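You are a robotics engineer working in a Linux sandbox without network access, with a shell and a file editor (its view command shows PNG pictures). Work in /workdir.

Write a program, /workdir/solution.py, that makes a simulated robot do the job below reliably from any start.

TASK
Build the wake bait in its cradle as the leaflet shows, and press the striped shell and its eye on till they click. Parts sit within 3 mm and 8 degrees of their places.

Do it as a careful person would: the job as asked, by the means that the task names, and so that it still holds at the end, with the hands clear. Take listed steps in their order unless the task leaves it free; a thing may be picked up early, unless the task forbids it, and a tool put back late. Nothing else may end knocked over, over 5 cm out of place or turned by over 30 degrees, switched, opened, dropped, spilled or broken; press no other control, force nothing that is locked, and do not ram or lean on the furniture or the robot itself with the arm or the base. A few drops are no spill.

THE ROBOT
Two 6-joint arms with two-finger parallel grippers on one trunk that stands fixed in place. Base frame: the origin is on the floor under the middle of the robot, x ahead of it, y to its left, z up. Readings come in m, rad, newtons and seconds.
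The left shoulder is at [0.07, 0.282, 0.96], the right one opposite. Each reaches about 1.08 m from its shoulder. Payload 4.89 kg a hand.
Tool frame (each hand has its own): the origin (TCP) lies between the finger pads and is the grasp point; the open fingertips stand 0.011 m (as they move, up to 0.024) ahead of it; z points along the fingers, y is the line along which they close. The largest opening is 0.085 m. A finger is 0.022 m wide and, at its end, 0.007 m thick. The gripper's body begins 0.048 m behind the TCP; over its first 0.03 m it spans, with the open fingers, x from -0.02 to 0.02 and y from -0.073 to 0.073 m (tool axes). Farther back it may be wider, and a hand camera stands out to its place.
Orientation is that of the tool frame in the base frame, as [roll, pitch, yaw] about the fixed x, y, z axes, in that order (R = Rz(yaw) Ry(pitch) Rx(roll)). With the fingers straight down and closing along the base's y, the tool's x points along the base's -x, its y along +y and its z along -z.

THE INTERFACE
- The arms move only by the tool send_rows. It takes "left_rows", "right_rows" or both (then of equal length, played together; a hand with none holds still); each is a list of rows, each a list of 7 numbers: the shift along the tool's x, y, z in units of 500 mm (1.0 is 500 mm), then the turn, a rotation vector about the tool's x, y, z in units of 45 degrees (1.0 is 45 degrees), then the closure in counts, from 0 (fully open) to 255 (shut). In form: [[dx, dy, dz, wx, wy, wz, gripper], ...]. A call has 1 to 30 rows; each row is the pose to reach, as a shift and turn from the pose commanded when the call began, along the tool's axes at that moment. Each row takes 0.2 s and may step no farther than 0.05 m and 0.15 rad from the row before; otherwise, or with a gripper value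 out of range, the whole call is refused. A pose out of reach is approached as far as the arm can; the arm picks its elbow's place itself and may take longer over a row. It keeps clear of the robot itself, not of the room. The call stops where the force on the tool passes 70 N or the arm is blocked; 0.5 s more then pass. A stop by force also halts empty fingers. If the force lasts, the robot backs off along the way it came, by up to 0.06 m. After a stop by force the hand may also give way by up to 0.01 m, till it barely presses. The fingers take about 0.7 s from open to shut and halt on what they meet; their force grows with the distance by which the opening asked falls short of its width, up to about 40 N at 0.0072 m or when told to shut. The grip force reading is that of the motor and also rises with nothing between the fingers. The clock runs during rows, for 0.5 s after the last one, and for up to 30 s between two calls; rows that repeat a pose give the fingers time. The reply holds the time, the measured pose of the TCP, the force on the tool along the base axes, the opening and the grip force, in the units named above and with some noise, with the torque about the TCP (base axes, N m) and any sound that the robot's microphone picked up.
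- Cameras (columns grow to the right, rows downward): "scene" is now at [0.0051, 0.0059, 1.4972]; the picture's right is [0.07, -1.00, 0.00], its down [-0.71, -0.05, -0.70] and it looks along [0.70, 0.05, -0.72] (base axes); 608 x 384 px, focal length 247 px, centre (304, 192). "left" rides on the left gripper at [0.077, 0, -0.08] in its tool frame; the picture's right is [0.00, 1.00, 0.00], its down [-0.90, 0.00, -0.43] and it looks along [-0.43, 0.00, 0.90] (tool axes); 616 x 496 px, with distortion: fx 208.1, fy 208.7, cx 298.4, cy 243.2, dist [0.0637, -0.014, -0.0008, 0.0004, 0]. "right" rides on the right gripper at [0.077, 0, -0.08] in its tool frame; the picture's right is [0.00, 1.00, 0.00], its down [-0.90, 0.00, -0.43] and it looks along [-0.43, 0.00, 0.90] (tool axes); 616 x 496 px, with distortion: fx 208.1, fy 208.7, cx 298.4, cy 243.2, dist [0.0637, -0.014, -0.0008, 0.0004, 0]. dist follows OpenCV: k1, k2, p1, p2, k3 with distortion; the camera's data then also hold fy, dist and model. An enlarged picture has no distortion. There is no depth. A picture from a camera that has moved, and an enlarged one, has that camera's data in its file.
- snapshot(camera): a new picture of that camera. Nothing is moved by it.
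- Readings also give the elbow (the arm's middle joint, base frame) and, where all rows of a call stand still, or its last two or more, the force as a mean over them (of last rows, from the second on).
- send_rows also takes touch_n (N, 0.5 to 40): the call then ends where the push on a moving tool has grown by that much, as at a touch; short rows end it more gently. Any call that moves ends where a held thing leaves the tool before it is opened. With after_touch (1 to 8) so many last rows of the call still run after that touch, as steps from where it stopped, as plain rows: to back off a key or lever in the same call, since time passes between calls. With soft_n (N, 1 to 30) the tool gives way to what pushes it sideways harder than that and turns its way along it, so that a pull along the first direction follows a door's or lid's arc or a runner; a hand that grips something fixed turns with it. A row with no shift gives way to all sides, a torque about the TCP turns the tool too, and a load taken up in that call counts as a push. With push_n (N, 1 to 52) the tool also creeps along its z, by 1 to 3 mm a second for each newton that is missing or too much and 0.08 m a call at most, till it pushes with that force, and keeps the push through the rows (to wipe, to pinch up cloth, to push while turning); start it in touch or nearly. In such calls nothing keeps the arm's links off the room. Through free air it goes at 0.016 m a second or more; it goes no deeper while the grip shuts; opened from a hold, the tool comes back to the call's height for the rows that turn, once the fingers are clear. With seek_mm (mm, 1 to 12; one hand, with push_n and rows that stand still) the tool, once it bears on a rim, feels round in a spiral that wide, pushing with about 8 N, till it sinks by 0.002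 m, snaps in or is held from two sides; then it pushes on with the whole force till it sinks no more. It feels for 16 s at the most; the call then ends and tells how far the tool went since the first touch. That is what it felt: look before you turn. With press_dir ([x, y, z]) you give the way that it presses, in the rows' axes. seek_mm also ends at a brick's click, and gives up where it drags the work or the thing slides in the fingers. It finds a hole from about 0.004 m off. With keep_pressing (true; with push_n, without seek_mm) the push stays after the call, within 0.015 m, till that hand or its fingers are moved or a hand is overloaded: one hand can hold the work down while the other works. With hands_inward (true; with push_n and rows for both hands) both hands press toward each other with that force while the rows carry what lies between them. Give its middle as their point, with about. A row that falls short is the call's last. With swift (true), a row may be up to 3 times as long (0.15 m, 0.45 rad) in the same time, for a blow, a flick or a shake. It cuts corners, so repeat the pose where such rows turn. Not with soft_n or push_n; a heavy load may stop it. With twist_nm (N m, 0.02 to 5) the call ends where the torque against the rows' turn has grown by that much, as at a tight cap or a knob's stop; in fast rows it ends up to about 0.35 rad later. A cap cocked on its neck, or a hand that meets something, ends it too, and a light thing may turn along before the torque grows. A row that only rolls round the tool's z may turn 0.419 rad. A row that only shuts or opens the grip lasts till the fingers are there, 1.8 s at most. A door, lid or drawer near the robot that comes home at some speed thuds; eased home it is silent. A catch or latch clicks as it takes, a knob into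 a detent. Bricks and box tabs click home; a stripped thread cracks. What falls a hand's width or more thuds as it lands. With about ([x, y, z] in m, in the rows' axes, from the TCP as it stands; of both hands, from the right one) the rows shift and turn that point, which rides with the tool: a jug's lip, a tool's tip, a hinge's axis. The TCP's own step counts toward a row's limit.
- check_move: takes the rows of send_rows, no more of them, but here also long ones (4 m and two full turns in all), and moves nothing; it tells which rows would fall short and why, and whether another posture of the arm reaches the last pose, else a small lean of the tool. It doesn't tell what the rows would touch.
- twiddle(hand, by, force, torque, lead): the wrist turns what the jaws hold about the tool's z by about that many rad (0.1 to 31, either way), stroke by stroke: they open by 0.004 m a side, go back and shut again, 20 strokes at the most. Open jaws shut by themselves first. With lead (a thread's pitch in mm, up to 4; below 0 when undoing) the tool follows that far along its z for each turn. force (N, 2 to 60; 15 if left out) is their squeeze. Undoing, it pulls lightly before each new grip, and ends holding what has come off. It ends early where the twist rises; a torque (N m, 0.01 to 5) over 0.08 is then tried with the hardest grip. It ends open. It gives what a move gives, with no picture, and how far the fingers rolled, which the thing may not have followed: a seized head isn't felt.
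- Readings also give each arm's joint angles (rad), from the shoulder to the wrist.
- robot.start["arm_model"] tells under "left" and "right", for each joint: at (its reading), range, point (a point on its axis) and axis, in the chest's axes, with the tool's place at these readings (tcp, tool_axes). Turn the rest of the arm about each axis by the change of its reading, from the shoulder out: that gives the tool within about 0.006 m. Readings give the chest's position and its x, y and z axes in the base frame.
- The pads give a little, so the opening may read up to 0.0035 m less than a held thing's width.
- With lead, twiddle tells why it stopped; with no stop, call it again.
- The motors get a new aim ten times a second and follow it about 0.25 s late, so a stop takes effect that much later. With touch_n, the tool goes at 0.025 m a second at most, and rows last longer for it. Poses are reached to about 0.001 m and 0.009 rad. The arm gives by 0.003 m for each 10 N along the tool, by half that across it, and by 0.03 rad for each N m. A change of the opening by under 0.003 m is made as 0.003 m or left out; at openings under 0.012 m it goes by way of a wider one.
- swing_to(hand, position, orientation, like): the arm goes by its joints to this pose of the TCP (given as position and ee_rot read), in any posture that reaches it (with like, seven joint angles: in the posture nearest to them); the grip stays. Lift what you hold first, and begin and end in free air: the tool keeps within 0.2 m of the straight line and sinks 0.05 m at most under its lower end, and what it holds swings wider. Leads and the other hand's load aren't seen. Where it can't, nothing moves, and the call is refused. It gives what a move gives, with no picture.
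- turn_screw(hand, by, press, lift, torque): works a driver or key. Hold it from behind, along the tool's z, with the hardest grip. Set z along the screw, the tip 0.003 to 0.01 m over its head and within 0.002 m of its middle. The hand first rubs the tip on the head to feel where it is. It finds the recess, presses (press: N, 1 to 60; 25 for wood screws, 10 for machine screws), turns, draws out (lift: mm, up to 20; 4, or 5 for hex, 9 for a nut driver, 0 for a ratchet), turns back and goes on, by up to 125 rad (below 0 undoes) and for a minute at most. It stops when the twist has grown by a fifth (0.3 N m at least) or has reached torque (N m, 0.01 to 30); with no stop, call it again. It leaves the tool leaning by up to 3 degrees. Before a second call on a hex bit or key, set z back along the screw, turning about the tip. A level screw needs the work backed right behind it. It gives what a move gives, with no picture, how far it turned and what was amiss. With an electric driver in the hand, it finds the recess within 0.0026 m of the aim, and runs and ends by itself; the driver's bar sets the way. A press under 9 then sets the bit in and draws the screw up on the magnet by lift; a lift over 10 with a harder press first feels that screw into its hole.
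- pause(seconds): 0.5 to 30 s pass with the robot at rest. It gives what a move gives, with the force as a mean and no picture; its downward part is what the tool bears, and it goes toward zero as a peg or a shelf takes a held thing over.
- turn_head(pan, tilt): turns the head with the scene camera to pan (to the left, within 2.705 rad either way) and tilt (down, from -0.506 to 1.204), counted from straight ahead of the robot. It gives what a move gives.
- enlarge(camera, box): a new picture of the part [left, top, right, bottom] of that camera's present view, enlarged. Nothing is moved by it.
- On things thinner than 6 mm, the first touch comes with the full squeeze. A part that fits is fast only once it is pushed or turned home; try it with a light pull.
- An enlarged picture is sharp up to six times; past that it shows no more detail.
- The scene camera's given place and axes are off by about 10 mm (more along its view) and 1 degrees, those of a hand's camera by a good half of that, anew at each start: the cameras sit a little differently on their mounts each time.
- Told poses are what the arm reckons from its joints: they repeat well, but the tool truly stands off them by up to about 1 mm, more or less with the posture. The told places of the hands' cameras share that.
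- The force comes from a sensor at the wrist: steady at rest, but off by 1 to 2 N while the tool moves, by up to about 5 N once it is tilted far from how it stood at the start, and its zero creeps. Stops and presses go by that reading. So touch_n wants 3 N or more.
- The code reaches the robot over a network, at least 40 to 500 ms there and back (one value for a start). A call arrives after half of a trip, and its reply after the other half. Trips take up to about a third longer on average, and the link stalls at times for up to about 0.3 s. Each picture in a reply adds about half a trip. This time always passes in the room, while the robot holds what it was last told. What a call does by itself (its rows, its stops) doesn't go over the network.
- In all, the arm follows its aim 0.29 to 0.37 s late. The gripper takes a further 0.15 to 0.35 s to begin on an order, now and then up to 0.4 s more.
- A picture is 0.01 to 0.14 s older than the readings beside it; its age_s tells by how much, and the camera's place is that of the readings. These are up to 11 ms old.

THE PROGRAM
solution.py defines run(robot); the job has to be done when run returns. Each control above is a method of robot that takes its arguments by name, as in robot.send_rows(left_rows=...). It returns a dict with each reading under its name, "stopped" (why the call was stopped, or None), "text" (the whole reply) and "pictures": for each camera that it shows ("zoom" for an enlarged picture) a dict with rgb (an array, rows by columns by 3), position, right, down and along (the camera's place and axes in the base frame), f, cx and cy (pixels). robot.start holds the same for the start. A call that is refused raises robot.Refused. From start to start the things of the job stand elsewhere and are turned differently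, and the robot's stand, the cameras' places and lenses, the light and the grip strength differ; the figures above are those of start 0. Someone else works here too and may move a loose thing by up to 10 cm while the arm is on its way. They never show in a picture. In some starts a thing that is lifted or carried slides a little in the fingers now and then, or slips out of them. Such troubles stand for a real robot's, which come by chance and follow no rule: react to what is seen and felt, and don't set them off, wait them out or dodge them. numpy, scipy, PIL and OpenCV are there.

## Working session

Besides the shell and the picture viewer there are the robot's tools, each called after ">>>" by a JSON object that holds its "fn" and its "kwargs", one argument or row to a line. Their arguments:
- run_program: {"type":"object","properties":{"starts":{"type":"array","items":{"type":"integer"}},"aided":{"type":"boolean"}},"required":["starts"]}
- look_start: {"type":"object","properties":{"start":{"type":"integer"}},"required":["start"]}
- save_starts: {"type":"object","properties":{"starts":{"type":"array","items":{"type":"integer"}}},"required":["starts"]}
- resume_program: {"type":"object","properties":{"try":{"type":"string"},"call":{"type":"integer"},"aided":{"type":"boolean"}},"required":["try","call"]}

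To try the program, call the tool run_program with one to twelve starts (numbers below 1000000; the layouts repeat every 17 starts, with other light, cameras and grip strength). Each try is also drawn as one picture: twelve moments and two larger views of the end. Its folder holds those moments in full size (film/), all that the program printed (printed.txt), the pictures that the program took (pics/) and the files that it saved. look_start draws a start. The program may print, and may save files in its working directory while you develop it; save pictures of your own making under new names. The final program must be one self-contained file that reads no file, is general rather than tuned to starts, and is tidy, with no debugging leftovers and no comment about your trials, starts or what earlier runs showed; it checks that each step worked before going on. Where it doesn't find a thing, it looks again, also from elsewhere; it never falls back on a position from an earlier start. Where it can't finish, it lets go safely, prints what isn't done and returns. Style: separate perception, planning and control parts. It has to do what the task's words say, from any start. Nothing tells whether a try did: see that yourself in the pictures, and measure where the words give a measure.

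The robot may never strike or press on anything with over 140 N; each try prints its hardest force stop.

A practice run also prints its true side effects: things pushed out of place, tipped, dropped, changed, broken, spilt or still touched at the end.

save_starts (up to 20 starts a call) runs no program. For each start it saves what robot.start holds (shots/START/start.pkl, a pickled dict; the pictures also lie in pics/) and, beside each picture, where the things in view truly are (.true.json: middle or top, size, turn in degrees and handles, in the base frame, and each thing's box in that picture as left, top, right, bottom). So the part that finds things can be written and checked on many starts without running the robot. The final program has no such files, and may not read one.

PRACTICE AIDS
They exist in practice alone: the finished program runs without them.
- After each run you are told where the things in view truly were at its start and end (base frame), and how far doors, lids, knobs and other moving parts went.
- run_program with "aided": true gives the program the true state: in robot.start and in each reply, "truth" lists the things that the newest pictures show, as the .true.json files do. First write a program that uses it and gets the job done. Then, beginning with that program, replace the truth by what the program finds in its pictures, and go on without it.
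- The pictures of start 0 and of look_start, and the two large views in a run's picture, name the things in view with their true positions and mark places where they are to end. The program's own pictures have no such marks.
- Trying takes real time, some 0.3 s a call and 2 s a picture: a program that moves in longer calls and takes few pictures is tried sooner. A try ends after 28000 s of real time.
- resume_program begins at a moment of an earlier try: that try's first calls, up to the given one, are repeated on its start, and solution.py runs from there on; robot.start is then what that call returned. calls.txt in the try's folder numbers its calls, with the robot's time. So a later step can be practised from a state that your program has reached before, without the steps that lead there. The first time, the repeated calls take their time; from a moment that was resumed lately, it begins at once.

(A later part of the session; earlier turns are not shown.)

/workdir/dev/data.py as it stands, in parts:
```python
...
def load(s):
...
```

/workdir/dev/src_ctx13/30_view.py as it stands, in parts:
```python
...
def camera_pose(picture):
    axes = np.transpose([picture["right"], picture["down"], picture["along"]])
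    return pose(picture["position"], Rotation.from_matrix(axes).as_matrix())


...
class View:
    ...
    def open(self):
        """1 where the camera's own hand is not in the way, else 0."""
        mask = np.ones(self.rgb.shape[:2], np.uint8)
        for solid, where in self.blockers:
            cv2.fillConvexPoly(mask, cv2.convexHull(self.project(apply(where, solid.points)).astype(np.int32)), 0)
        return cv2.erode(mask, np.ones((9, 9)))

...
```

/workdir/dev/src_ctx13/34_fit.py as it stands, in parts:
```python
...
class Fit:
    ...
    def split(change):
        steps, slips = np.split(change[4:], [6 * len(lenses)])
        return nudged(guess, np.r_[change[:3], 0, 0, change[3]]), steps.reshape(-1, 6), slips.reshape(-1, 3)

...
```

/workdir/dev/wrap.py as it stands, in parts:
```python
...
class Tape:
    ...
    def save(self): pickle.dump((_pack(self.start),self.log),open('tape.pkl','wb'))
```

>>> {"fn": "run_program", "kwargs": {
  "starts": [102,105,106,107,112,115]
}}

```text
start 102: the program ran to its end; ended at 1101 s after 538 calls; force stops 0; side effects: none; picture: runs/035_start102/film.png
truly, at the start (base frame, m): lure cradle middle [0.71, -0.05, 0.764], turned 1.0 degrees; pocketed lure shell middle [0.891, 0.155, 0.758], turned -88.0 degrees; ballast slug middle [0.742, 0.315, 0.749], turned 104.0 degrees; rattle ball middle [0.671, 0.205, 0.767], turned -90.0 degrees; ballast slug middle [0.693, 0.329, 0.745], turned 179.0 degrees; rattle ball middle [0.721, 0.205, 0.767], turned -90.0 degrees; ballast slug middle [0.749, 0.242, 0.758], turned -22.0 degrees; rattle ball middle [0.771, 0.205, 0.767], turned -90.0 degrees; hook hanger middle [0.906, -0.192, 0.758], turned -56.0 degrees; hook hanger middle [0.887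, -0.049, 0.758], turned -87.0 degrees; hook hanger middle [0.97, 0.09, 0.75], turned -122.0 degrees; hook hanger middle [0.654, -0.169, 0.758], turned -46.0 degrees; diving lip middle [0.73, -0.22, 0.768], turned -90.0 degrees; striped lure shell middle [0.726, 0.094, 0.758], turned -17.0 degrees; lure eye middle [0.86, -0.222, 0.756], turned -131.0 degrees; folded teal t-shirt middle [0.782, -0.402, 0.792], turned -90.0 degrees
truly, at the end (base frame, m): lure cradle middle [0.71, -0.05, 0.764], turned 1.0 degrees; pocketed lure shell middle [0.711, -0.05, 0.774], turned 2.0 degrees; ballast slug middle [0.689, -0.06, 0.782], turned -138.0 degrees; rattle ball middle [0.676, -0.042, 0.783], turned 10.0 degrees; ballast slug middle [0.736, -0.058, 0.782], turned 29.0 degrees; rattle ball middle [0.724, -0.04, 0.783], turned -43.0 degrees; ballast slug middle [0.713, -0.059, 0.782], turned 3.0 degrees; rattle ball middle [0.7, -0.041, 0.783], turned -176.0 degrees; hook hanger middle [0.621, -0.054, 0.782], turned -178.0 degrees; hook hanger middle [0.8, -0.048, 0.782], turned 2.0 degrees; hook hanger middle [0.666, -0.073, 0.782], turned -87.0 degrees; diving lip middle [0.648, -0.083, 0.782], turned 0.0 degrees; striped lure shell middle [0.711, -0.051, 0.791], turned 2.0 degrees; lure eye middle [0.646, -0.046, 0.801], turned -165.0 degrees
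Setback: a part slipped out of the left hand.
Setback: a part slipped out of the right hand.
The wake bait is built; the striped shell and the eye have clicked.

start 105: the program ran to its end; ended at 1073 s after 526 calls; force stops 0; side effects: none; picture: runs/035_start105/film.png
truly, at the start (base frame, m): lure cradle middle [0.717, 0.052, 0.764], turned 90.0 degrees; pocketed lure shell middle [0.885, 0.127, 0.758], turned 94.0 degrees; ballast slug middle [0.775, 0.314, 0.749], turned 60.0 degrees; rattle ball middle [0.671, 0.205, 0.767], turned -90.0 degrees; ballast slug middle [0.612, 0.227, 0.746], turned -93.0 degrees; rattle ball middle [0.721, 0.205, 0.767], turned -90.0 degrees; ballast slug middle [0.631, 0.272, 0.758], turned -75.0 degrees; rattle ball middle [0.771, 0.205, 0.767], turned -90.0 degrees; hook hanger middle [0.597, 0.049, 0.745], turned 148.0 degrees; hook hanger middle [0.948, 0.021, 0.758], turned 106.0 degrees; hook hanger middle [0.801, -0.125, 0.754], turned 90.0 degrees; hook hanger middle [0.836, -0.266, 0.745], turned 14.0 degrees; diving lip middle [0.73, -0.22, 0.768], turned -90.0 degrees; striped lure shell middle [0.867, -0.122, 0.758], turned -94.0 degrees; lure eye middle [0.727, -0.247, 0.756], turned 22.0 degrees; teal t-shirt middle [0.776, 0.464, 0.779], its own corners (two of the hem, then the upper outer ends) [[0.771, 0.383, 0.746], [0.753, 0.459, 0.745], [0.874, 0.48, 0.745], [0.703, 0.403, 0.747]], the middle of its top edge [0.829, 0.555, 0.746], 17% lying open
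truly, at the end (base frame, m): lure cradle middle [0.717, 0.052, 0.764], turned 91.0 degrees; pocketed lure shell middle [0.718, 0.052, 0.774], turned 92.0 degrees; ballast slug middle [0.726, 0.054, 0.782], turned -153.0 degrees; rattle ball middle [0.708, 0.065, 0.783], turned 175.0 degrees; ballast slug middle [0.725, 0.079, 0.782], turned -79.0 degrees; rattle ball middle [0.709, 0.017, 0.783], turned -25.0 degrees; ballast slug middle [0.727, 0.03, 0.782], turned 168.0 degrees; rattle ball middle [0.708, 0.041, 0.783], turned 56.0 degrees; hook hanger middle [0.732, 0.104, 0.782], turned 1.0 degrees; hook hanger middle [0.72, -0.038, 0.782], turned -90.0 degrees; hook hanger middle [0.74, 0.007, 0.782], turned 1.0 degrees; diving lip middle [0.752, -0.01, 0.782], turned 92.0 degrees; striped lure shell middle [0.718, 0.052, 0.791], turned 91.0 degrees; lure eye middle [0.713, -0.012, 0.801], turned 39.0 degrees
Setback: a part slipped out of the right hand.
The wake bait is built; the striped shell and the eye have clicked.

start 106: the program ran to its end; ended at 1303 s after 619 calls; force stops 0; side effects: none; picture: runs/035_start106/film.png
truly, at the start (base frame, m): lure cradle middle [0.786, 0.075, 0.764], turned -90.0 degrees; pocketed lure shell middle [0.941, 0.205, 0.758], turned -88.0 degrees; ballast slug middle [0.755, 0.347, 0.758], turned -132.0 degrees; rattle ball middle [0.721, 0.255, 0.767], turned -90.0 degrees; ballast slug middle [0.692, 0.095, 0.758], turned 157.0 degrees; rattle ball middle [0.771, 0.255, 0.767], turned -90.0 degrees; ballast slug middle [0.692, 0.295, 0.758], turned -14.0 degrees; rattle ball middle [0.821, 0.255, 0.767], turned -90.0 degrees; hook hanger middle [0.726, -0.128, 0.758], turned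 2.0 degrees; hook hanger middle [0.83, -0.078, 0.762], turned -49.0 degrees; hook hanger middle [0.874, 0.068, 0.758], turned 104.0 degrees; hook hanger middle [0.715, -0.17, 0.761], turned 138.0 degrees; diving lip middle [0.78, -0.17, 0.768], turned -90.0 degrees; striped lure shell middle [0.958, -0.095, 0.758], turned 106.0 degrees; lure eye middle [0.873, -0.139, 0.756], turned -104.0 degrees; folded teal t-shirt middle [0.832, -0.352, 0.792], turned -90.0 degrees
truly, at the end (base frame, m): lure cradle middle [0.786, 0.075, 0.764], turned -90.0 degrees; pocketed lure shell middle [0.786, 0.075, 0.774], turned -88.0 degrees; ballast slug middle [0.776, 0.096, 0.782], turned 85.0 degrees; rattle ball middle [0.794, 0.109, 0.783], turned 159.0 degrees; ballast slug middle [0.778, 0.048, 0.782], turned -89.0 degrees; rattle ball middle [0.795, 0.085, 0.783], turned 53.0 degrees; ballast slug middle [0.777, 0.072, 0.782], turned -128.0 degrees; rattle ball middle [0.796, 0.061, 0.783], turned 49.0 degrees; hook hanger middle [0.764, 0.12, 0.782], turned -178.0 degrees; hook hanger middle [0.788, -0.015, 0.782], turned -88.0 degrees; hook hanger middle [0.783, 0.164, 0.782], turned 91.0 degrees; hook hanger middle [0.771, 0.022, 0.782], turned -178.0 degrees; diving lip middle [0.753, 0.137, 0.782], turned -89.0 degrees; striped lure shell middle [0.785, 0.075, 0.791], turned -89.0 degrees; lure eye middle [0.791, 0.139, 0.801], turned 52.0 degrees
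Setback: the slug is not where it was.
Setback: the left hand closed on nothing.
The wake bait is built; the striped shell and the eye have clicked.

start 107: the program ran to its end; ended at 1156 s after 551 calls; force stops 0; side effects: none; picture: runs/035_start107/film.png
truly, at the start (base frame, m): lure cradle middle [0.786, 0.075, 0.764], turned -90.0 degrees; pocketed lure shell middle [0.922, 0.238, 0.758], turned -101.0 degrees; ballast slug middle [0.833, 0.287, 0.758], turned -16.0 degrees; rattle ball middle [0.721, 0.255, 0.767], turned -90.0 degrees; ballast slug middle [0.703, 0.15, 0.758], turned -176.0 degrees; rattle ball middle [0.771, 0.255, 0.767], turned -90.0 degrees; ballast slug middle [0.684, 0.216, 0.758], turned -171.0 degrees; rattle ball middle [0.821, 0.255, 0.767], turned -90.0 degrees; hook hanger middle [0.761, -0.196, 0.758], turned 157.0 degrees; hook hanger middle [0.858, -0.087, 0.758], turned -25.0 degrees; hook hanger middle [0.821, -0.102, 0.766], turned -90.0 degrees; hook hanger middle [0.684, -0.178, 0.758], turned -166.0 degrees; diving lip middle [0.78, -0.17, 0.768], turned -90.0 degrees; striped lure shell middle [0.941, -0.035, 0.758], turned -92.0 degrees; lure eye middle [0.726, -0.128, 0.756], turned 3.0 degrees; teal t-shirt middle [0.826, 0.514, 0.779], its own corners (two of the hem, then the upper outer ends) [[0.821, 0.433, 0.746], [0.803, 0.509, 0.745], [0.924, 0.53, 0.745], [0.753, 0.453, 0.747]], the middle of its top edge [0.879, 0.605, 0.746], 17% lying open
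truly, at the end (base frame, m): lure cradle middle [0.786, 0.075, 0.764], turned -90.0 degrees; pocketed lure shell middle [0.786, 0.075, 0.774], turned -89.0 degrees; ballast slug middle [0.776, 0.096, 0.782], turned 153.0 degrees; rattle ball middle [0.796, 0.061, 0.783], turned -168.0 degrees; ballast slug middle [0.777, 0.072, 0.782], turned -73.0 degrees; rattle ball middle [0.795, 0.085, 0.783], turned 47.0 degrees; ballast slug middle [0.777, 0.048, 0.782], turned -103.0 degrees; rattle ball middle [0.794, 0.109, 0.783], turned 114.0 degrees; hook hanger middle [0.771, 0.022, 0.782], turned -180.0 degrees; hook hanger middle [0.764, 0.12, 0.782], turned -178.0 degrees; hook hanger middle [0.787, -0.015, 0.782], turned -89.0 degrees; hook hanger middle [0.783, 0.164, 0.782], turned 93.0 degrees; diving lip middle [0.753, 0.137, 0.782], turned -90.0 degrees; striped lure shell middle [0.785, 0.075, 0.791], turned -88.0 degrees; lure eye middle [0.79, 0.139, 0.801], turned -89.0 degrees
The wake bait is built; the striped shell and the eye have clicked.

start 112: the program ran to its end; ended at 956 s after 462 calls; force stops 0; side effects: none; picture: runs/035_start112/film.png
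truly, at the start (base frame, m): lure cradle middle [0.736, 0.075, 0.764], turned -90.0 degrees; pocketed lure shell middle [0.891, 0.205, 0.758], turned -88.0 degrees; ballast slug middle [0.667, 0.216, 0.758], turned 163.0 degrees; rattle ball middle [0.671, 0.255, 0.767], turned -90.0 degrees; ballast slug middle [0.818, 0.305, 0.758], turned -3.0 degrees; rattle ball middle [0.721, 0.255, 0.767], turned -90.0 degrees; ballast slug middle [0.901, 0.322, 0.758], turned 161.0 degrees; rattle ball middle [0.771, 0.255, 0.767], turned -90.0 degrees; hook hanger middle [0.858, -0.171, 0.758], turned -89.0 degrees; hook hanger middle [0.83, 0.002, 0.758], turned -90.0 degrees; hook hanger middle [0.624, -0.077, 0.758], turned 135.0 degrees; diving lip middle [0.73, -0.17, 0.768], turned -90.0 degrees; striped lure shell middle [0.891, -0.035, 0.758], turned -92.0 degrees; lure eye middle [0.667, -0.122, 0.756], turned -139.0 degrees; teal t-shirt middle [0.776, 0.514, 0.779], its own corners (two of the hem, then the upper outer ends) [[0.771, 0.433, 0.746], [0.753, 0.509, 0.745], [0.874, 0.53, 0.745], [0.703, 0.453, 0.747]], the middle of its top edge [0.829, 0.605, 0.746], 17% lying open; shallow basket middle [0.786, 0.505, 0.78], turned 0.0 degrees
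truly, at the end (base frame, m): lure cradle middle [0.736, 0.075, 0.764], turned -90.0 degrees; pocketed lure shell middle [0.736, 0.074, 0.774], turned -89.0 degrees; ballast slug middle [0.727, 0.072, 0.782], turned 157.0 degrees; rattle ball middle [0.746, 0.061, 0.783], turned -68.0 degrees; ballast slug middle [0.728, 0.048, 0.782], turned 51.0 degrees; rattle ball middle [0.745, 0.109, 0.783], turned -103.0 degrees; ballast slug middle [0.727, 0.096, 0.782], turned -1.0 degrees; rattle ball middle [0.746, 0.085, 0.783], turned 66.0 degrees; hook hanger middle [0.721, 0.022, 0.782], turned -179.0 degrees; hook hanger middle [0.715, 0.119, 0.782], turned -178.0 degrees; hook hanger middle [0.735, 0.164, 0.782], turned 90.0 degrees; hook hanger middle [0.738, -0.016, 0.782], turned -88.0 degrees; diving lip middle [0.704, 0.137, 0.782], turned -91.0 degrees; striped lure shell middle [0.736, 0.074, 0.791], turned -89.0 degrees; lure eye middle [0.742, 0.138, 0.801], turned -169.0 degrees
The wake bait is built; the striped shell and the eye have clicked.

start 115: the program ran to its end; ended at 1169 s after 521 calls; force stops 0; side effects: none; picture: runs/035_start115/film.png
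truly, at the start (base frame, m): lure cradle middle [0.736, 0.025, 0.764], turned -90.0 degrees; pocketed lure shell middle [0.887, 0.206, 0.758], turned 97.0 degrees; ballast slug middle [0.632, 0.01, 0.758], turned -45.0 degrees; rattle ball middle [0.671, 0.205, 0.767], turned -90.0 degrees; ballast slug middle [0.64, 0.158, 0.758], turned -153.0 degrees; rattle ball middle [0.721, 0.205, 0.767], turned -90.0 degrees; ballast slug middle [0.827, 0.242, 0.758], turned -40.0 degrees; rattle ball middle [0.771, 0.205, 0.767], turned -90.0 degrees; hook hanger middle [0.753, -0.165, 0.758], turned -110.0 degrees; hook hanger middle [0.721, -0.152, 0.766], turned -90.0 degrees; hook hanger middle [0.892, -0.212, 0.758], turned 95.0 degrees; diving lip middle [0.73, -0.22, 0.768], turned -90.0 degrees; striped lure shell middle [0.916, -0.062, 0.758], turned -75.0 degrees; lure eye middle [0.871, -0.28, 0.747], turned 151.0 degrees; folded teal t-shirt middle [0.782, -0.402, 0.792], turned -90.0 degrees; folded teal t-shirt middle [0.786, -0.407, 0.771], turned -89.0 degrees
truly, at the end (base frame, m): lure cradle middle [0.736, 0.025, 0.764], turned -90.0 degrees; pocketed lure shell middle [0.736, 0.024, 0.774], turned -89.0 degrees; ballast slug middle [0.728, -0.002, 0.782], turned 65.0 degrees; rattle ball middle [0.746, 0.011, 0.783], turned 121.0 degrees; ballast slug middle [0.727, 0.046, 0.782], turned 35.0 degrees; rattle ball middle [0.745, 0.058, 0.783], turned -108.0 degrees; ballast slug middle [0.727, 0.022, 0.782], turned 44.0 degrees; rattle ball middle [0.745, 0.034, 0.783], turned 5.0 degrees; hook hanger middle [0.737, -0.066, 0.782], turned -89.0 degrees; hook hanger middle [0.721, -0.029, 0.782], turned -178.0 degrees; hook hanger middle [0.734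, 0.114, 0.782], turned 91.0 degrees; diving lip middle [0.704, 0.087, 0.782], turned -90.0 degrees; striped lure shell middle [0.736, 0.024, 0.791], turned -89.0 degrees; lure eye middle [0.741, 0.088, 0.801], turned -131.0 degrees
The wake bait is built; the striped shell and the eye have clicked.
```

```bash
cd /workdir; for s in 102 105 115; do ls runs/035_start$s/pics | wc -l; ls runs/035_start$s/pics | tail -14 | tr '\n' ' '; echo; ls runs/035_start$s/film | tr '\n' ' '; echo; done; tail -5 runs/035_start102/calls.txt
```

```text
332
555_zoom.json 555_zoom.png 567_zoom.json 567_zoom.png 572_zoom.json 572_zoom.png 574_zoom.json 574_zoom.png 575_zoom.json 575_zoom.png 576_zoom.json 576_zoom.png 584_zoom.json 584_zoom.png 
00_0s.png 01_41s.png 02_81s.png 03_121s.png 04_198s.png 05_277s.png 06_347s.png 07_484s.png 08_664s.png 09_823s.png 10_965s.png 11_1101s.png 
324
538_zoom.json 538_zoom.png 553_zoom.json 553_zoom.png 558_zoom.json 558_zoom.png 560_zoom.json 560_zoom.png 561_zoom.json 561_zoom.png 562_zoom.json 562_zoom.png 569_zoom.json 569_zoom.png 
00_0s.png 01_40s.png 02_65s.png 03_110s.png 04_192s.png 05_242s.png 06_346s.png 07_436s.png 08_600s.png 09_827s.png 10_918s.png 11_1073s.png 
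312
534_zoom.json 534_zoom.png 539_zoom.json 539_zoom.png 548_zoom.json 548_zoom.png 555_zoom.json 555_zoom.png 556_zoom.json 556_zoom.png 557_zoom.json 557_zoom.png 565_zoom.json 565_zoom.png 
00_0s.png 01_40s.png 02_84s.png 03_123s.png 04_212s.png 05_301s.png 06_374s.png 07_516s.png 08_715s.png 09_885s.png 10_1037s.png 11_1169s.png 
534 1091.4 s send_rows
535 1093.3 s send_rows
536 1095.1 s send_rows
537 1096.3 s send_rows
538 1100.9 s send_rows
```

View /workdir/runs/035_start102/film.png

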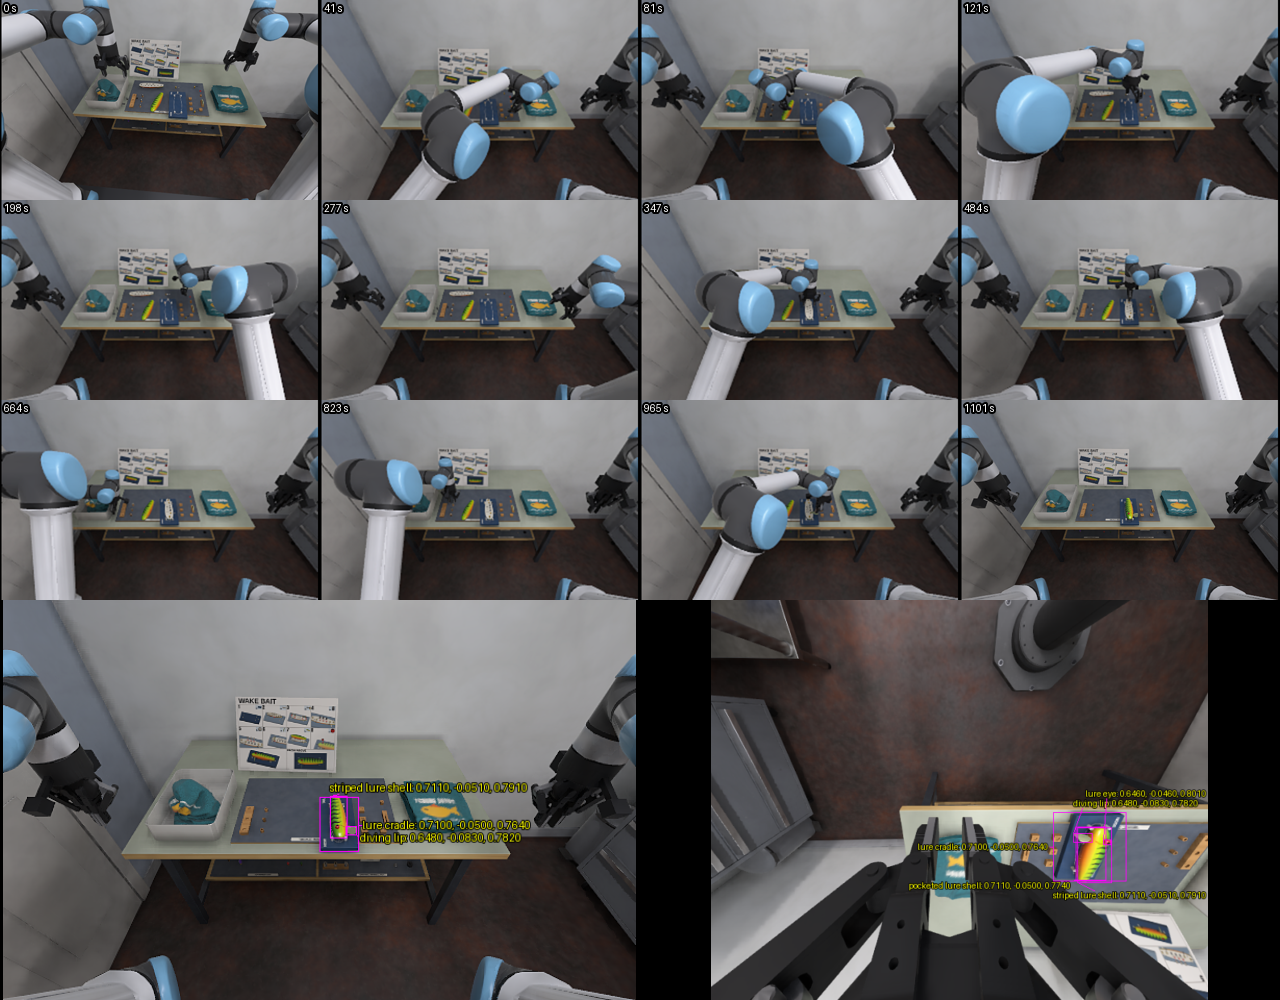

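```bash
cd /workdir; cat > dev/endview.py <<'E'
"""montage: for each run the last pictures that show the whole lure (x y heading given per run)"""
import sys,glob,json,numpy as np,cv2
from PIL import Image
rows=[]
for spec in sys.argv[2:]:
    run,x,y,h=spec.split(','); x,y,h=float(x),float(y),np.radians(float(h))
    R=np.array([[np.cos(h),-np.sin(h),0],[np.sin(h),np.cos(h),0],[0,0,1]])
    tiles=[]
    for f in sorted(glob.glob(f'runs/{run}/pics/*_zoom.json'),key=lambda f:int(f.split('/')[-1].split('_')[0])):
        c=json.load(open(f)); A=np.array([c['right'],c['down'],c['along']]); o=np.array(c['position'])
        im=np.array(Image.open(f[:-5]+'.png').convert('RGB'))
        gx,gy=np.meshgrid(np.arange(-0.125,0.125,0.0004),np.arange(0.045,-0.06,-0.0004))
        P=np.stack([gx,gy,0*gx],-1)@R.T+[x,y,0.782]
        L=(P-o)@A.T; u=c['f']*L[...,0]/L[...,2]+c['cx']; v=c['f']*L[...,1]/L[...,2]+c['cy']
        ins=((u>0)&(u<im.shape[1])&(v>0)&(v<im.shape[0])&(L[...,2]>0)).mean()
        if ins>0.7 and 0.15<np.linalg.norm(o-[x,y,0.782])<0.235 :
            t=cv2.remap(im,u.astype('f4'),v.astype('f4'),cv2.INTER_LINEAR)
            cv2.putText(t,run+' '+f.split('/')[-1][:3],(4,16),0,0.5,(255,255,0),1); tiles.append(t)
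    tiles=tiles[-4:]
    tiles=[tiles[0],tiles[1]] if len(tiles)>1 else tiles*2
    rows.append(np.hstack(tiles))
Image.fromarray(np.vstack(rows)).save(sys.argv[1])
E
python3 dev/endview.py dev/end.png 035_start102,0.711,-0.05,2 035_start105,0.718,0.052,92 035_start115,0.736,0.024,-89
```

```text
(no output)
```

View /workdir/dev/end.png

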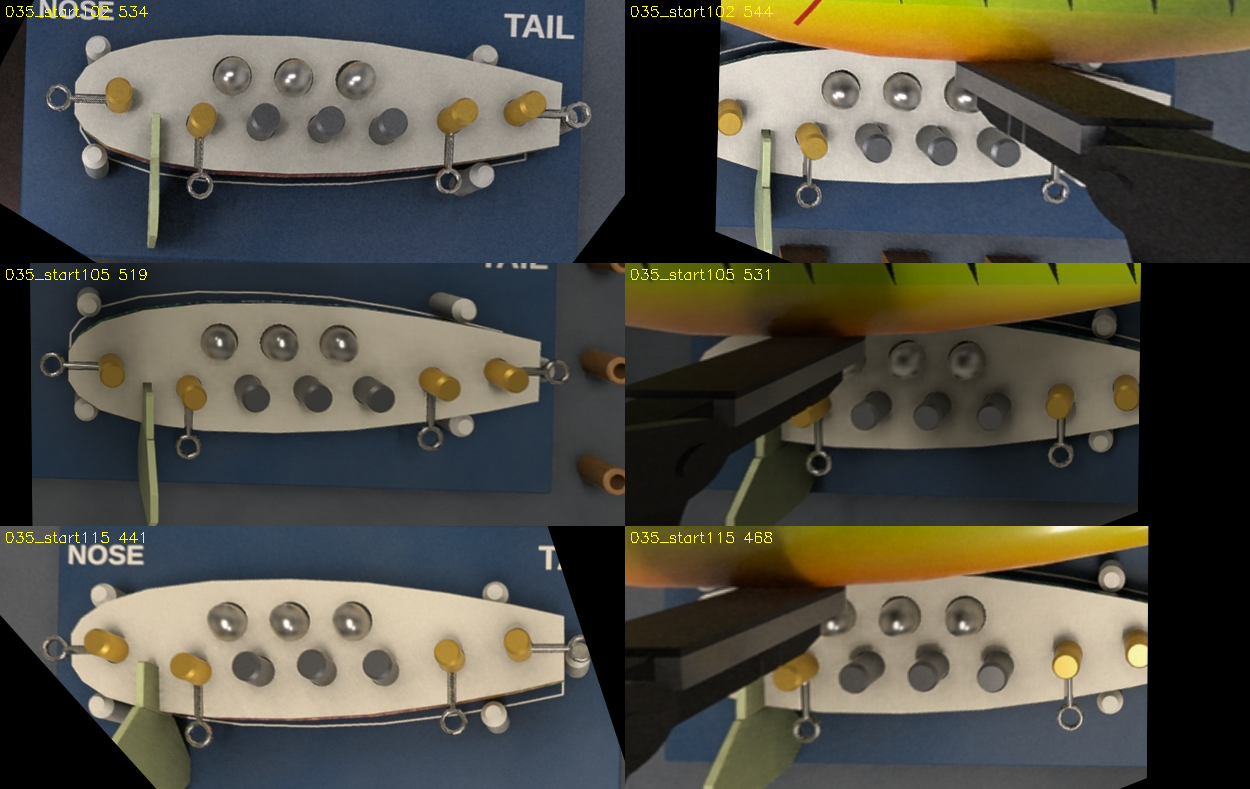

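>>> {"fn": "run_program", "kwargs": {
  "starts": [103,104,108,109,110,111]
}}

```text
start 103: the program ran to its end; ended at 1063 s after 513 calls; force stops 0; side effects: none; picture: runs/036_start103/film.png
truly, at the start (base frame, m): lure cradle middle [0.736, 0.025, 0.764], turned -90.0 degrees; pocketed lure shell middle [0.891, 0.155, 0.758], turned -88.0 degrees; ballast slug middle [0.682, 0.314, 0.749], turned 82.0 degrees; rattle ball middle [0.671, 0.205, 0.767], turned -90.0 degrees; ballast slug middle [0.645, -0.021, 0.758], turned 158.0 degrees; rattle ball middle [0.721, 0.205, 0.767], turned -90.0 degrees; ballast slug middle [0.669, 0.239, 0.758], turned -146.0 degrees; rattle ball middle [0.771, 0.205, 0.767], turned -90.0 degrees; hook hanger middle [0.885, -0.222, 0.758], turned 86.0 degrees; hook hanger middle [0.819, -0.038, 0.758], turned 95.0 degrees; hook hanger middle [0.832, 0.052, 0.758], turned 130.0 degrees; hook hanger middle [0.635, -0.213, 0.758], turned 25.0 degrees; diving lip middle [0.73, -0.22, 0.768], turned -90.0 degrees; striped lure shell middle [0.891, -0.085, 0.758], turned -92.0 degrees; lure eye middle [0.778, -0.183, 0.756], turned 37.0 degrees; folded teal t-shirt middle [0.782, -0.402, 0.792], turned -90.0 degrees
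truly, at the end (base frame, m): lure cradle middle [0.736, 0.025, 0.764], turned -90.0 degrees; pocketed lure shell middle [0.736, 0.024, 0.774], turned -89.0 degrees; ballast slug middle [0.727, 0.022, 0.782], turned -100.0 degrees; rattle ball middle [0.745, 0.059, 0.783], turned -116.0 degrees; ballast slug middle [0.728, -0.002, 0.782], turned 33.0 degrees; rattle ball middle [0.746, 0.035, 0.783], turned -110.0 degrees; ballast slug middle [0.727, 0.046, 0.782], turned -95.0 degrees; rattle ball middle [0.746, 0.011, 0.783], turned 162.0 degrees; hook hanger middle [0.721, -0.028, 0.782], turned 179.0 degrees; hook hanger middle [0.734, 0.114, 0.782], turned 93.0 degrees; hook hanger middle [0.714, 0.07, 0.782], turned -180.0 degrees; hook hanger middle [0.738, -0.066, 0.782], turned -89.0 degrees; diving lip middle [0.704, 0.087, 0.782], turned -90.0 degrees; striped lure shell middle [0.736, 0.024, 0.791], turned -89.0 degrees; lure eye middle [0.741, 0.088, 0.801], turned -160.0 degrees
Setback: a part slipped out of the right hand.
The wake bait is built; the striped shell and the eye have clicked.

start 104: the program ran to its end; ended at 352 s after 136 calls; force stops 0; side effects: none; picture: runs/036_start104/film.png
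truly, at the start (base frame, m): lure cradle middle [0.786, 0.025, 0.764], turned -90.0 degrees; pocketed lure shell middle [0.925, 0.17, 0.758], turned 63.0 degrees; ballast slug middle [0.696, 0.179, 0.758], turned -89.0 degrees; rattle ball middle [0.721, 0.205, 0.767], turned -90.0 degrees; ballast slug middle [0.751, 0.303, 0.758], turned -15.0 degrees; rattle ball middle [0.771, 0.205, 0.767], turned -90.0 degrees; ballast slug middle [0.845, 0.295, 0.758], turned 40.0 degrees; rattle ball middle [0.821, 0.205, 0.767], turned -90.0 degrees; hook hanger middle [0.856, -0.211, 0.762], turned -42.0 degrees; hook hanger middle [0.977, 0.034, 0.758], turned -13.0 degrees; hook hanger middle [0.872, -0.118, 0.758], turned 124.0 degrees; hook hanger middle [0.689, -0.028, 0.758], turned 29.0 degrees; diving lip middle [0.78, -0.22, 0.768], turned -90.0 degrees; striped lure shell middle [0.948, -0.12, 0.758], turned 83.0 degrees; lure eye middle [0.758, -0.196, 0.756], turned 110.0 degrees; teal t-shirt middle [0.826, 0.464, 0.779], its own corners (two of the hem, then the upper outer ends) [[0.821, 0.383, 0.746], [0.803, 0.459, 0.745], [0.924, 0.48, 0.745], [0.753, 0.403, 0.747]], the middle of its top edge [0.879, 0.555, 0.746], 17% lying open
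truly, at the end (base frame, m): lure cradle middle [0.786, 0.025, 0.764], turned -90.0 degrees; pocketed lure shell middle [0.925, 0.17, 0.758], turned 63.0 degrees; ballast slug middle [0.696, 0.179, 0.758], turned -89.0 degrees; rattle ball middle [0.721, 0.205, 0.767], turned -90.0 degrees; ballast slug middle [0.751, 0.303, 0.758], turned -15.0 degrees; rattle ball middle [0.771, 0.205, 0.767], turned -90.0 degrees; ballast slug middle [0.845, 0.295, 0.758], turned 40.0 degrees; rattle ball middle [0.821, 0.205, 0.767], turned -90.0 degrees; hook hanger middle [0.856, -0.211, 0.762], turned -42.0 degrees; hook hanger middle [0.977, 0.034, 0.758], turned -13.0 degrees; hook hanger middle [0.872, -0.118, 0.758], turned 124.0 degrees; hook hanger middle [0.689, -0.028, 0.758], turned 29.0 degrees; diving lip middle [0.78, -0.22, 0.768], turned -90.0 degrees; striped lure shell middle [0.948, -0.12, 0.758], turned 83.0 degrees; lure eye middle [0.758, -0.196, 0.756], turned 110.0 degrees
Setback: the hands' cameras do not see the cradle well.
Setback: the hands' cameras do not see the cradle well.
Setback: the hands' cameras do not see the cradle well.
Setback: the hands' cameras do not see the cradle well.
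Stopped: the bench cannot be made out.
Not done: pocketed shell, nose hanger, front belly hanger, rear belly hanger, tail hanger, front slug, middle slug, rear slug, middle ball, front ball, rear ball, diving lip, striped shell, eye.

start 108: the program ran to its end; ended at 1119 s after 546 calls; force stops 0; side effects: none; picture: runs/036_start108/film.png
truly, at the start (base frame, m): lure cradle middle [0.786, 0.025, 0.764], turned -90.0 degrees; pocketed lure shell middle [0.941, 0.155, 0.758], turned -88.0 degrees; ballast slug middle [0.993, 0.237, 0.758], turned 21.0 degrees; rattle ball middle [0.721, 0.205, 0.767], turned -90.0 degrees; ballast slug middle [0.883, 0.291, 0.758], turned -94.0 degrees; rattle ball middle [0.771, 0.205, 0.767], turned -90.0 degrees; ballast slug middle [0.707, 0.293, 0.758], turned 164.0 degrees; rattle ball middle [0.821, 0.205, 0.767], turned -90.0 degrees; hook hanger middle [0.683, -0.036, 0.758], turned 75.0 degrees; hook hanger middle [0.879, 0.006, 0.758], turned -79.0 degrees; hook hanger middle [0.8, -0.136, 0.766], turned 73.0 degrees; hook hanger middle [0.922, -0.252, 0.758], turned -29.0 degrees; diving lip middle [0.78, -0.22, 0.768], turned -90.0 degrees; striped lure shell middle [0.941, -0.085, 0.758], turned -92.0 degrees; lure eye middle [0.734, -0.245, 0.756], turned 171.0 degrees
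truly, at the end (base frame, m): lure cradle middle [0.786, 0.025, 0.764], turned -90.0 degrees; pocketed lure shell middle [0.786, 0.025, 0.774], turned -89.0 degrees; ballast slug middle [0.777, 0.048, 0.782], turned 149.0 degrees; rattle ball middle [0.795, 0.036, 0.783], turned -1.0 degrees; ballast slug middle [0.777, 0.023, 0.782], turned 103.0 degrees; rattle ball middle [0.795, 0.06, 0.783], turned -161.0 degrees; ballast slug middle [0.777, -0.001, 0.782], turned -20.0 degrees; rattle ball middle [0.796, 0.012, 0.783], turned -41.0 degrees; hook hanger middle [0.77, -0.026, 0.782], turned -180.0 degrees; hook hanger middle [0.784, 0.116, 0.782], turned 91.0 degrees; hook hanger middle [0.787, -0.065, 0.782], turned -89.0 degrees; hook hanger middle [0.765, 0.071, 0.782], turned -177.0 degrees; diving lip middle [0.754, 0.089, 0.782], turned -90.0 degrees; striped lure shell middle [0.785, 0.025, 0.791], turned -89.0 degrees; lure eye middle [0.791, 0.09, 0.801], turned -89.0 degrees
The wake bait is built; the striped shell and the eye have clicked.

start 109: the program ran to its end; ended at 990 s after 498 calls; force stops 0; side effects: none; picture: runs/036_start109/film.png
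truly, at the start (base frame, m): lure cradle middle [0.736, 0.025, 0.764], turned -90.0 degrees; pocketed lure shell middle [0.898, 0.13, 0.758], turned 82.0 degrees; ballast slug middle [0.603, 0.297, 0.745], turned -90.0 degrees; rattle ball middle [0.671, 0.205, 0.767], turned -90.0 degrees; ballast slug middle [0.635, 0.122, 0.758], turned -96.0 degrees; rattle ball middle [0.721, 0.205, 0.767], turned -90.0 degrees; ballast slug middle [0.847, 0.311, 0.749], turned -93.0 degrees; rattle ball middle [0.771, 0.205, 0.767], turned -90.0 degrees; hook hanger middle [0.606, -0.038, 0.745], turned -75.0 degrees; hook hanger middle [0.824, -0.057, 0.758], turned -117.0 degrees; hook hanger middle [0.961, -0.149, 0.758], turned 2.0 degrees; hook hanger middle [0.843, -0.203, 0.758], turned -166.0 degrees; diving lip middle [0.73, -0.22, 0.768], turned -90.0 degrees; striped lure shell middle [0.891, -0.085, 0.758], turned -92.0 degrees; lure eye middle [0.753, -0.174, 0.756], turned -171.0 degrees; teal t-shirt middle [0.776, 0.464, 0.779], its own corners (two of the hem, then the upper outer ends) [[0.771, 0.383, 0.746], [0.753, 0.459, 0.745], [0.874, 0.48, 0.745], [0.703, 0.403, 0.747]], the middle of its top edge [0.829, 0.555, 0.746], 17% lying open
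truly, at the end (base frame, m): lure cradle middle [0.736, 0.025, 0.764], turned -90.0 degrees; pocketed lure shell middle [0.736, 0.025, 0.774], turned -89.0 degrees; ballast slug middle [0.728, -0.001, 0.782], turned 13.0 degrees; rattle ball middle [0.746, 0.011, 0.783], turned -22.0 degrees; ballast slug middle [0.727, 0.047, 0.782], turned 137.0 degrees; rattle ball middle [0.745, 0.06, 0.783], turned -162.0 degrees; ballast slug middle [0.728, 0.023, 0.782], turned -127.0 degrees; rattle ball middle [0.746, 0.035, 0.783], turned 176.0 degrees; hook hanger middle [0.738, -0.065, 0.782], turned -88.0 degrees; hook hanger middle [0.721, -0.027, 0.782], turned -178.0 degrees; hook hanger middle [0.715, 0.071, 0.782], turned -179.0 degrees; hook hanger middle [0.734, 0.115, 0.782], turned 91.0 degrees; diving lip middle [0.704, 0.088, 0.782], turned -90.0 degrees; striped lure shell middle [0.736, 0.025, 0.791], turned -89.0 degrees; lure eye middle [0.741, 0.089, 0.801], turned 37.0 degrees
Setback: a part slipped out of the right hand.
The wake bait is built; the striped shell and the eye have clicked.

start 110: the program ran to its end; ended at 1330 s after 586 calls; force stops 0; side effects: none; picture: runs/036_start110/film.png
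truly, at the start (base frame, m): lure cradle middle [0.786, 0.125, 0.764], turned -90.0 degrees; pocketed lure shell middle [0.941, 0.255, 0.758], turned -88.0 degrees; ballast slug middle [0.8, 0.422, 0.745], turned -178.0 degrees; rattle ball middle [0.721, 0.305, 0.767], turned -90.0 degrees; ballast slug middle [1.012, 0.324, 0.758], turned 45.0 degrees; rattle ball middle [0.771, 0.305, 0.767], turned -90.0 degrees; ballast slug middle [0.838, 0.425, 0.745], turned 176.0 degrees; rattle ball middle [0.821, 0.305, 0.767], turned -90.0 degrees; hook hanger middle [0.909, -0.141, 0.758], turned -22.0 degrees; hook hanger middle [0.789, -0.034, 0.761], turned 155.0 degrees; hook hanger middle [0.994, -0.026, 0.758], turned 100.0 degrees; hook hanger middle [0.684, -0.068, 0.758], turned 47.0 degrees; diving lip middle [0.78, -0.12, 0.768], turned -90.0 degrees; striped lure shell middle [0.941, 0.015, 0.758], turned -92.0 degrees; lure eye middle [0.785, -0.094, 0.756], turned -143.0 degrees; folded teal t-shirt middle [0.832, -0.302, 0.792], turned -90.0 degrees
truly, at the end (base frame, m): lure cradle middle [0.786, 0.125, 0.764], turned -90.0 degrees; pocketed lure shell middle [0.786, 0.124, 0.774], turned -89.0 degrees; ballast slug middle [0.778, 0.098, 0.782], turned -55.0 degrees; rattle ball middle [0.795, 0.159, 0.783], turned 119.0 degrees; ballast slug middle [0.777, 0.146, 0.782], turned 150.0 degrees; rattle ball middle [0.796, 0.111, 0.783], turned -172.0 degrees; ballast slug middle [0.778, 0.122, 0.782], turned -42.0 degrees; rattle ball middle [0.796, 0.135, 0.783], turned -122.0 degrees; hook hanger middle [0.785, 0.214, 0.782], turned 90.0 degrees; hook hanger middle [0.771, 0.072, 0.782], turned -178.0 degrees; hook hanger middle [0.765, 0.169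, 0.782], turned -178.0 degrees; diving lip middle [0.754, 0.187, 0.782], turned -91.0 degrees; striped lure shell middle [0.786, 0.124, 0.791], turned -89.0 degrees; lure eye middle [0.791, 0.188, 0.801], turned -85.0 degrees
The wake bait is built; the striped shell and the eye have clicked.

start 111: the program ran to its end; ended at 1408 s after 669 calls; force stops 0; side effects: none; picture: runs/036_start111/film.png
truly, at the start (base frame, m): lure cradle middle [0.786, 0.075, 0.764], turned -90.0 degrees; pocketed lure shell middle [0.933, 0.229, 0.758], turned -59.0 degrees; ballast slug middle [0.702, 0.03, 0.758], turned 171.0 degrees; rattle ball middle [0.721, 0.255, 0.767], turned -90.0 degrees; ballast slug middle [0.685, 0.323, 0.758], turned 154.0 degrees; rattle ball middle [0.771, 0.255, 0.767], turned -90.0 degrees; ballast slug middle [0.861, 0.368, 0.745], turned 177.0 degrees; rattle ball middle [0.821, 0.255, 0.767], turned -90.0 degrees; hook hanger middle [0.844, -0.137, 0.758], turned -69.0 degrees; hook hanger middle [0.884, -0.047, 0.758], turned 131.0 degrees; hook hanger middle [0.685, 0.115, 0.758], turned 74.0 degrees; diving lip middle [0.78, -0.17, 0.768], turned -90.0 degrees; striped lure shell middle [0.941, -0.035, 0.758], turned -92.0 degrees; lure eye middle [0.886, -0.135, 0.756], turned 101.0 degrees; folded teal t-shirt middle [0.832, -0.352, 0.792], turned -90.0 degrees; folded teal t-shirt middle [0.837, -0.357, 0.771], turned -89.0 degrees
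truly, at the end (base frame, m): lure cradle middle [0.786, 0.075, 0.764], turned -90.0 degrees; pocketed lure shell middle [0.857, 0.087, 0.767], turned -89.0 degrees; ballast slug middle [0.702, 0.03, 0.758], turned 171.0 degrees; rattle ball middle [0.721, 0.255, 0.767], turned -90.0 degrees; ballast slug middle [0.685, 0.323, 0.758], turned 154.0 degrees; rattle ball middle [0.771, 0.255, 0.767], turned -90.0 degrees; ballast slug middle [0.861, 0.368, 0.745], turned 177.0 degrees; rattle ball middle [0.821, 0.255, 0.767], turned -90.0 degrees; hook hanger middle [0.885, -0.082, 0.754], turned -88.0 degrees; hook hanger middle [0.883, 0.029, 0.755], turned 131.0 degrees; hook hanger middle [0.884, -0.047, 0.758], turned 131.0 degrees; hook hanger middle [0.685, 0.115, 0.758], turned 74.0 degrees; diving lip middle [0.78, -0.17, 0.768], turned -90.0 degrees; striped lure shell middle [0.941, -0.035, 0.758], turned -92.0 degrees; lure eye middle [0.886, -0.135, 0.756], turned 101.0 degrees
Setback: a part slipped out of the left hand.
Setback: there is no pocketed shell to be seen.
Setback: there is no pocketed shell to be seen.
Setback: there is no pocketed shell to be seen.
Setback: there is no pocketed shell to be seen.
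Setback: there is no pocketed shell to be seen.
Stopped: the pocketed shell failed too often.
Not done: pocketed shell, nose hanger, front belly hanger, rear belly hanger, tail hanger, front slug, middle slug, rear slug, middle ball, front ball, rear ball, diving lip, striped shell, eye.
```

```bash
cd /workdir; ls runs/036_start104/pics | grep png | tr '\n' ' '; python3 - <<'E'
import glob,numpy as np
from PIL import Image
fs=sorted(glob.glob('runs/036_start104/pics/*_zoom.png'))[:16]
ims=[Image.open(f).convert('RGB').resize((330,266)) for f in fs]
W=Image.new('RGB',(1320,266*4))
for i,m in enumerate(ims): W.paste(m,(330*(i%4),266*(i//4)))
W.save('dev/m.png')
E
```

```text
000_left.png 000_right.png 000_scene.png 005_zoom.png 008_zoom.png 010_zoom.png 013_zoom.png 015_zoom.png 018_zoom.png 020_zoom.png 025_zoom.png 029_zoom.png 032_zoom.png 034_zoom.png 037_zoom.png 040_zoom.png 042_zoom.png 047_zoom.png 052_zoom.png 055_zoom.png 057_zoom.png 060_zoom.png 063_zoom.png 065_zoom.png 069_zoom.png 073_zoom.png 075_zoom.png 078_zoom.png 080_zoom.png 083_zoom.png 085_zoom.png 089_zoom.png 094_zoom.png 097_zoom.png 099_zoom.png 101_zoom.png 104_zoom.png 106_zoom.png 110_zoom.png 114_zoom.png 116_zoom.png 119_zoom.png 121_zoom.png 123_zoom.png 126_zoom.png 129_zoom.png 134_zoom.png 136_zoom.png 139_zoom.png 141_zoom.png 143_zoom.png 145_zoom.png 149_zoom.png 153_zoom.png 155_zoom.png 157_zoom.png 159_zoom.png 161_zoom.png 164_zoom.png 167_zoom.png 
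```

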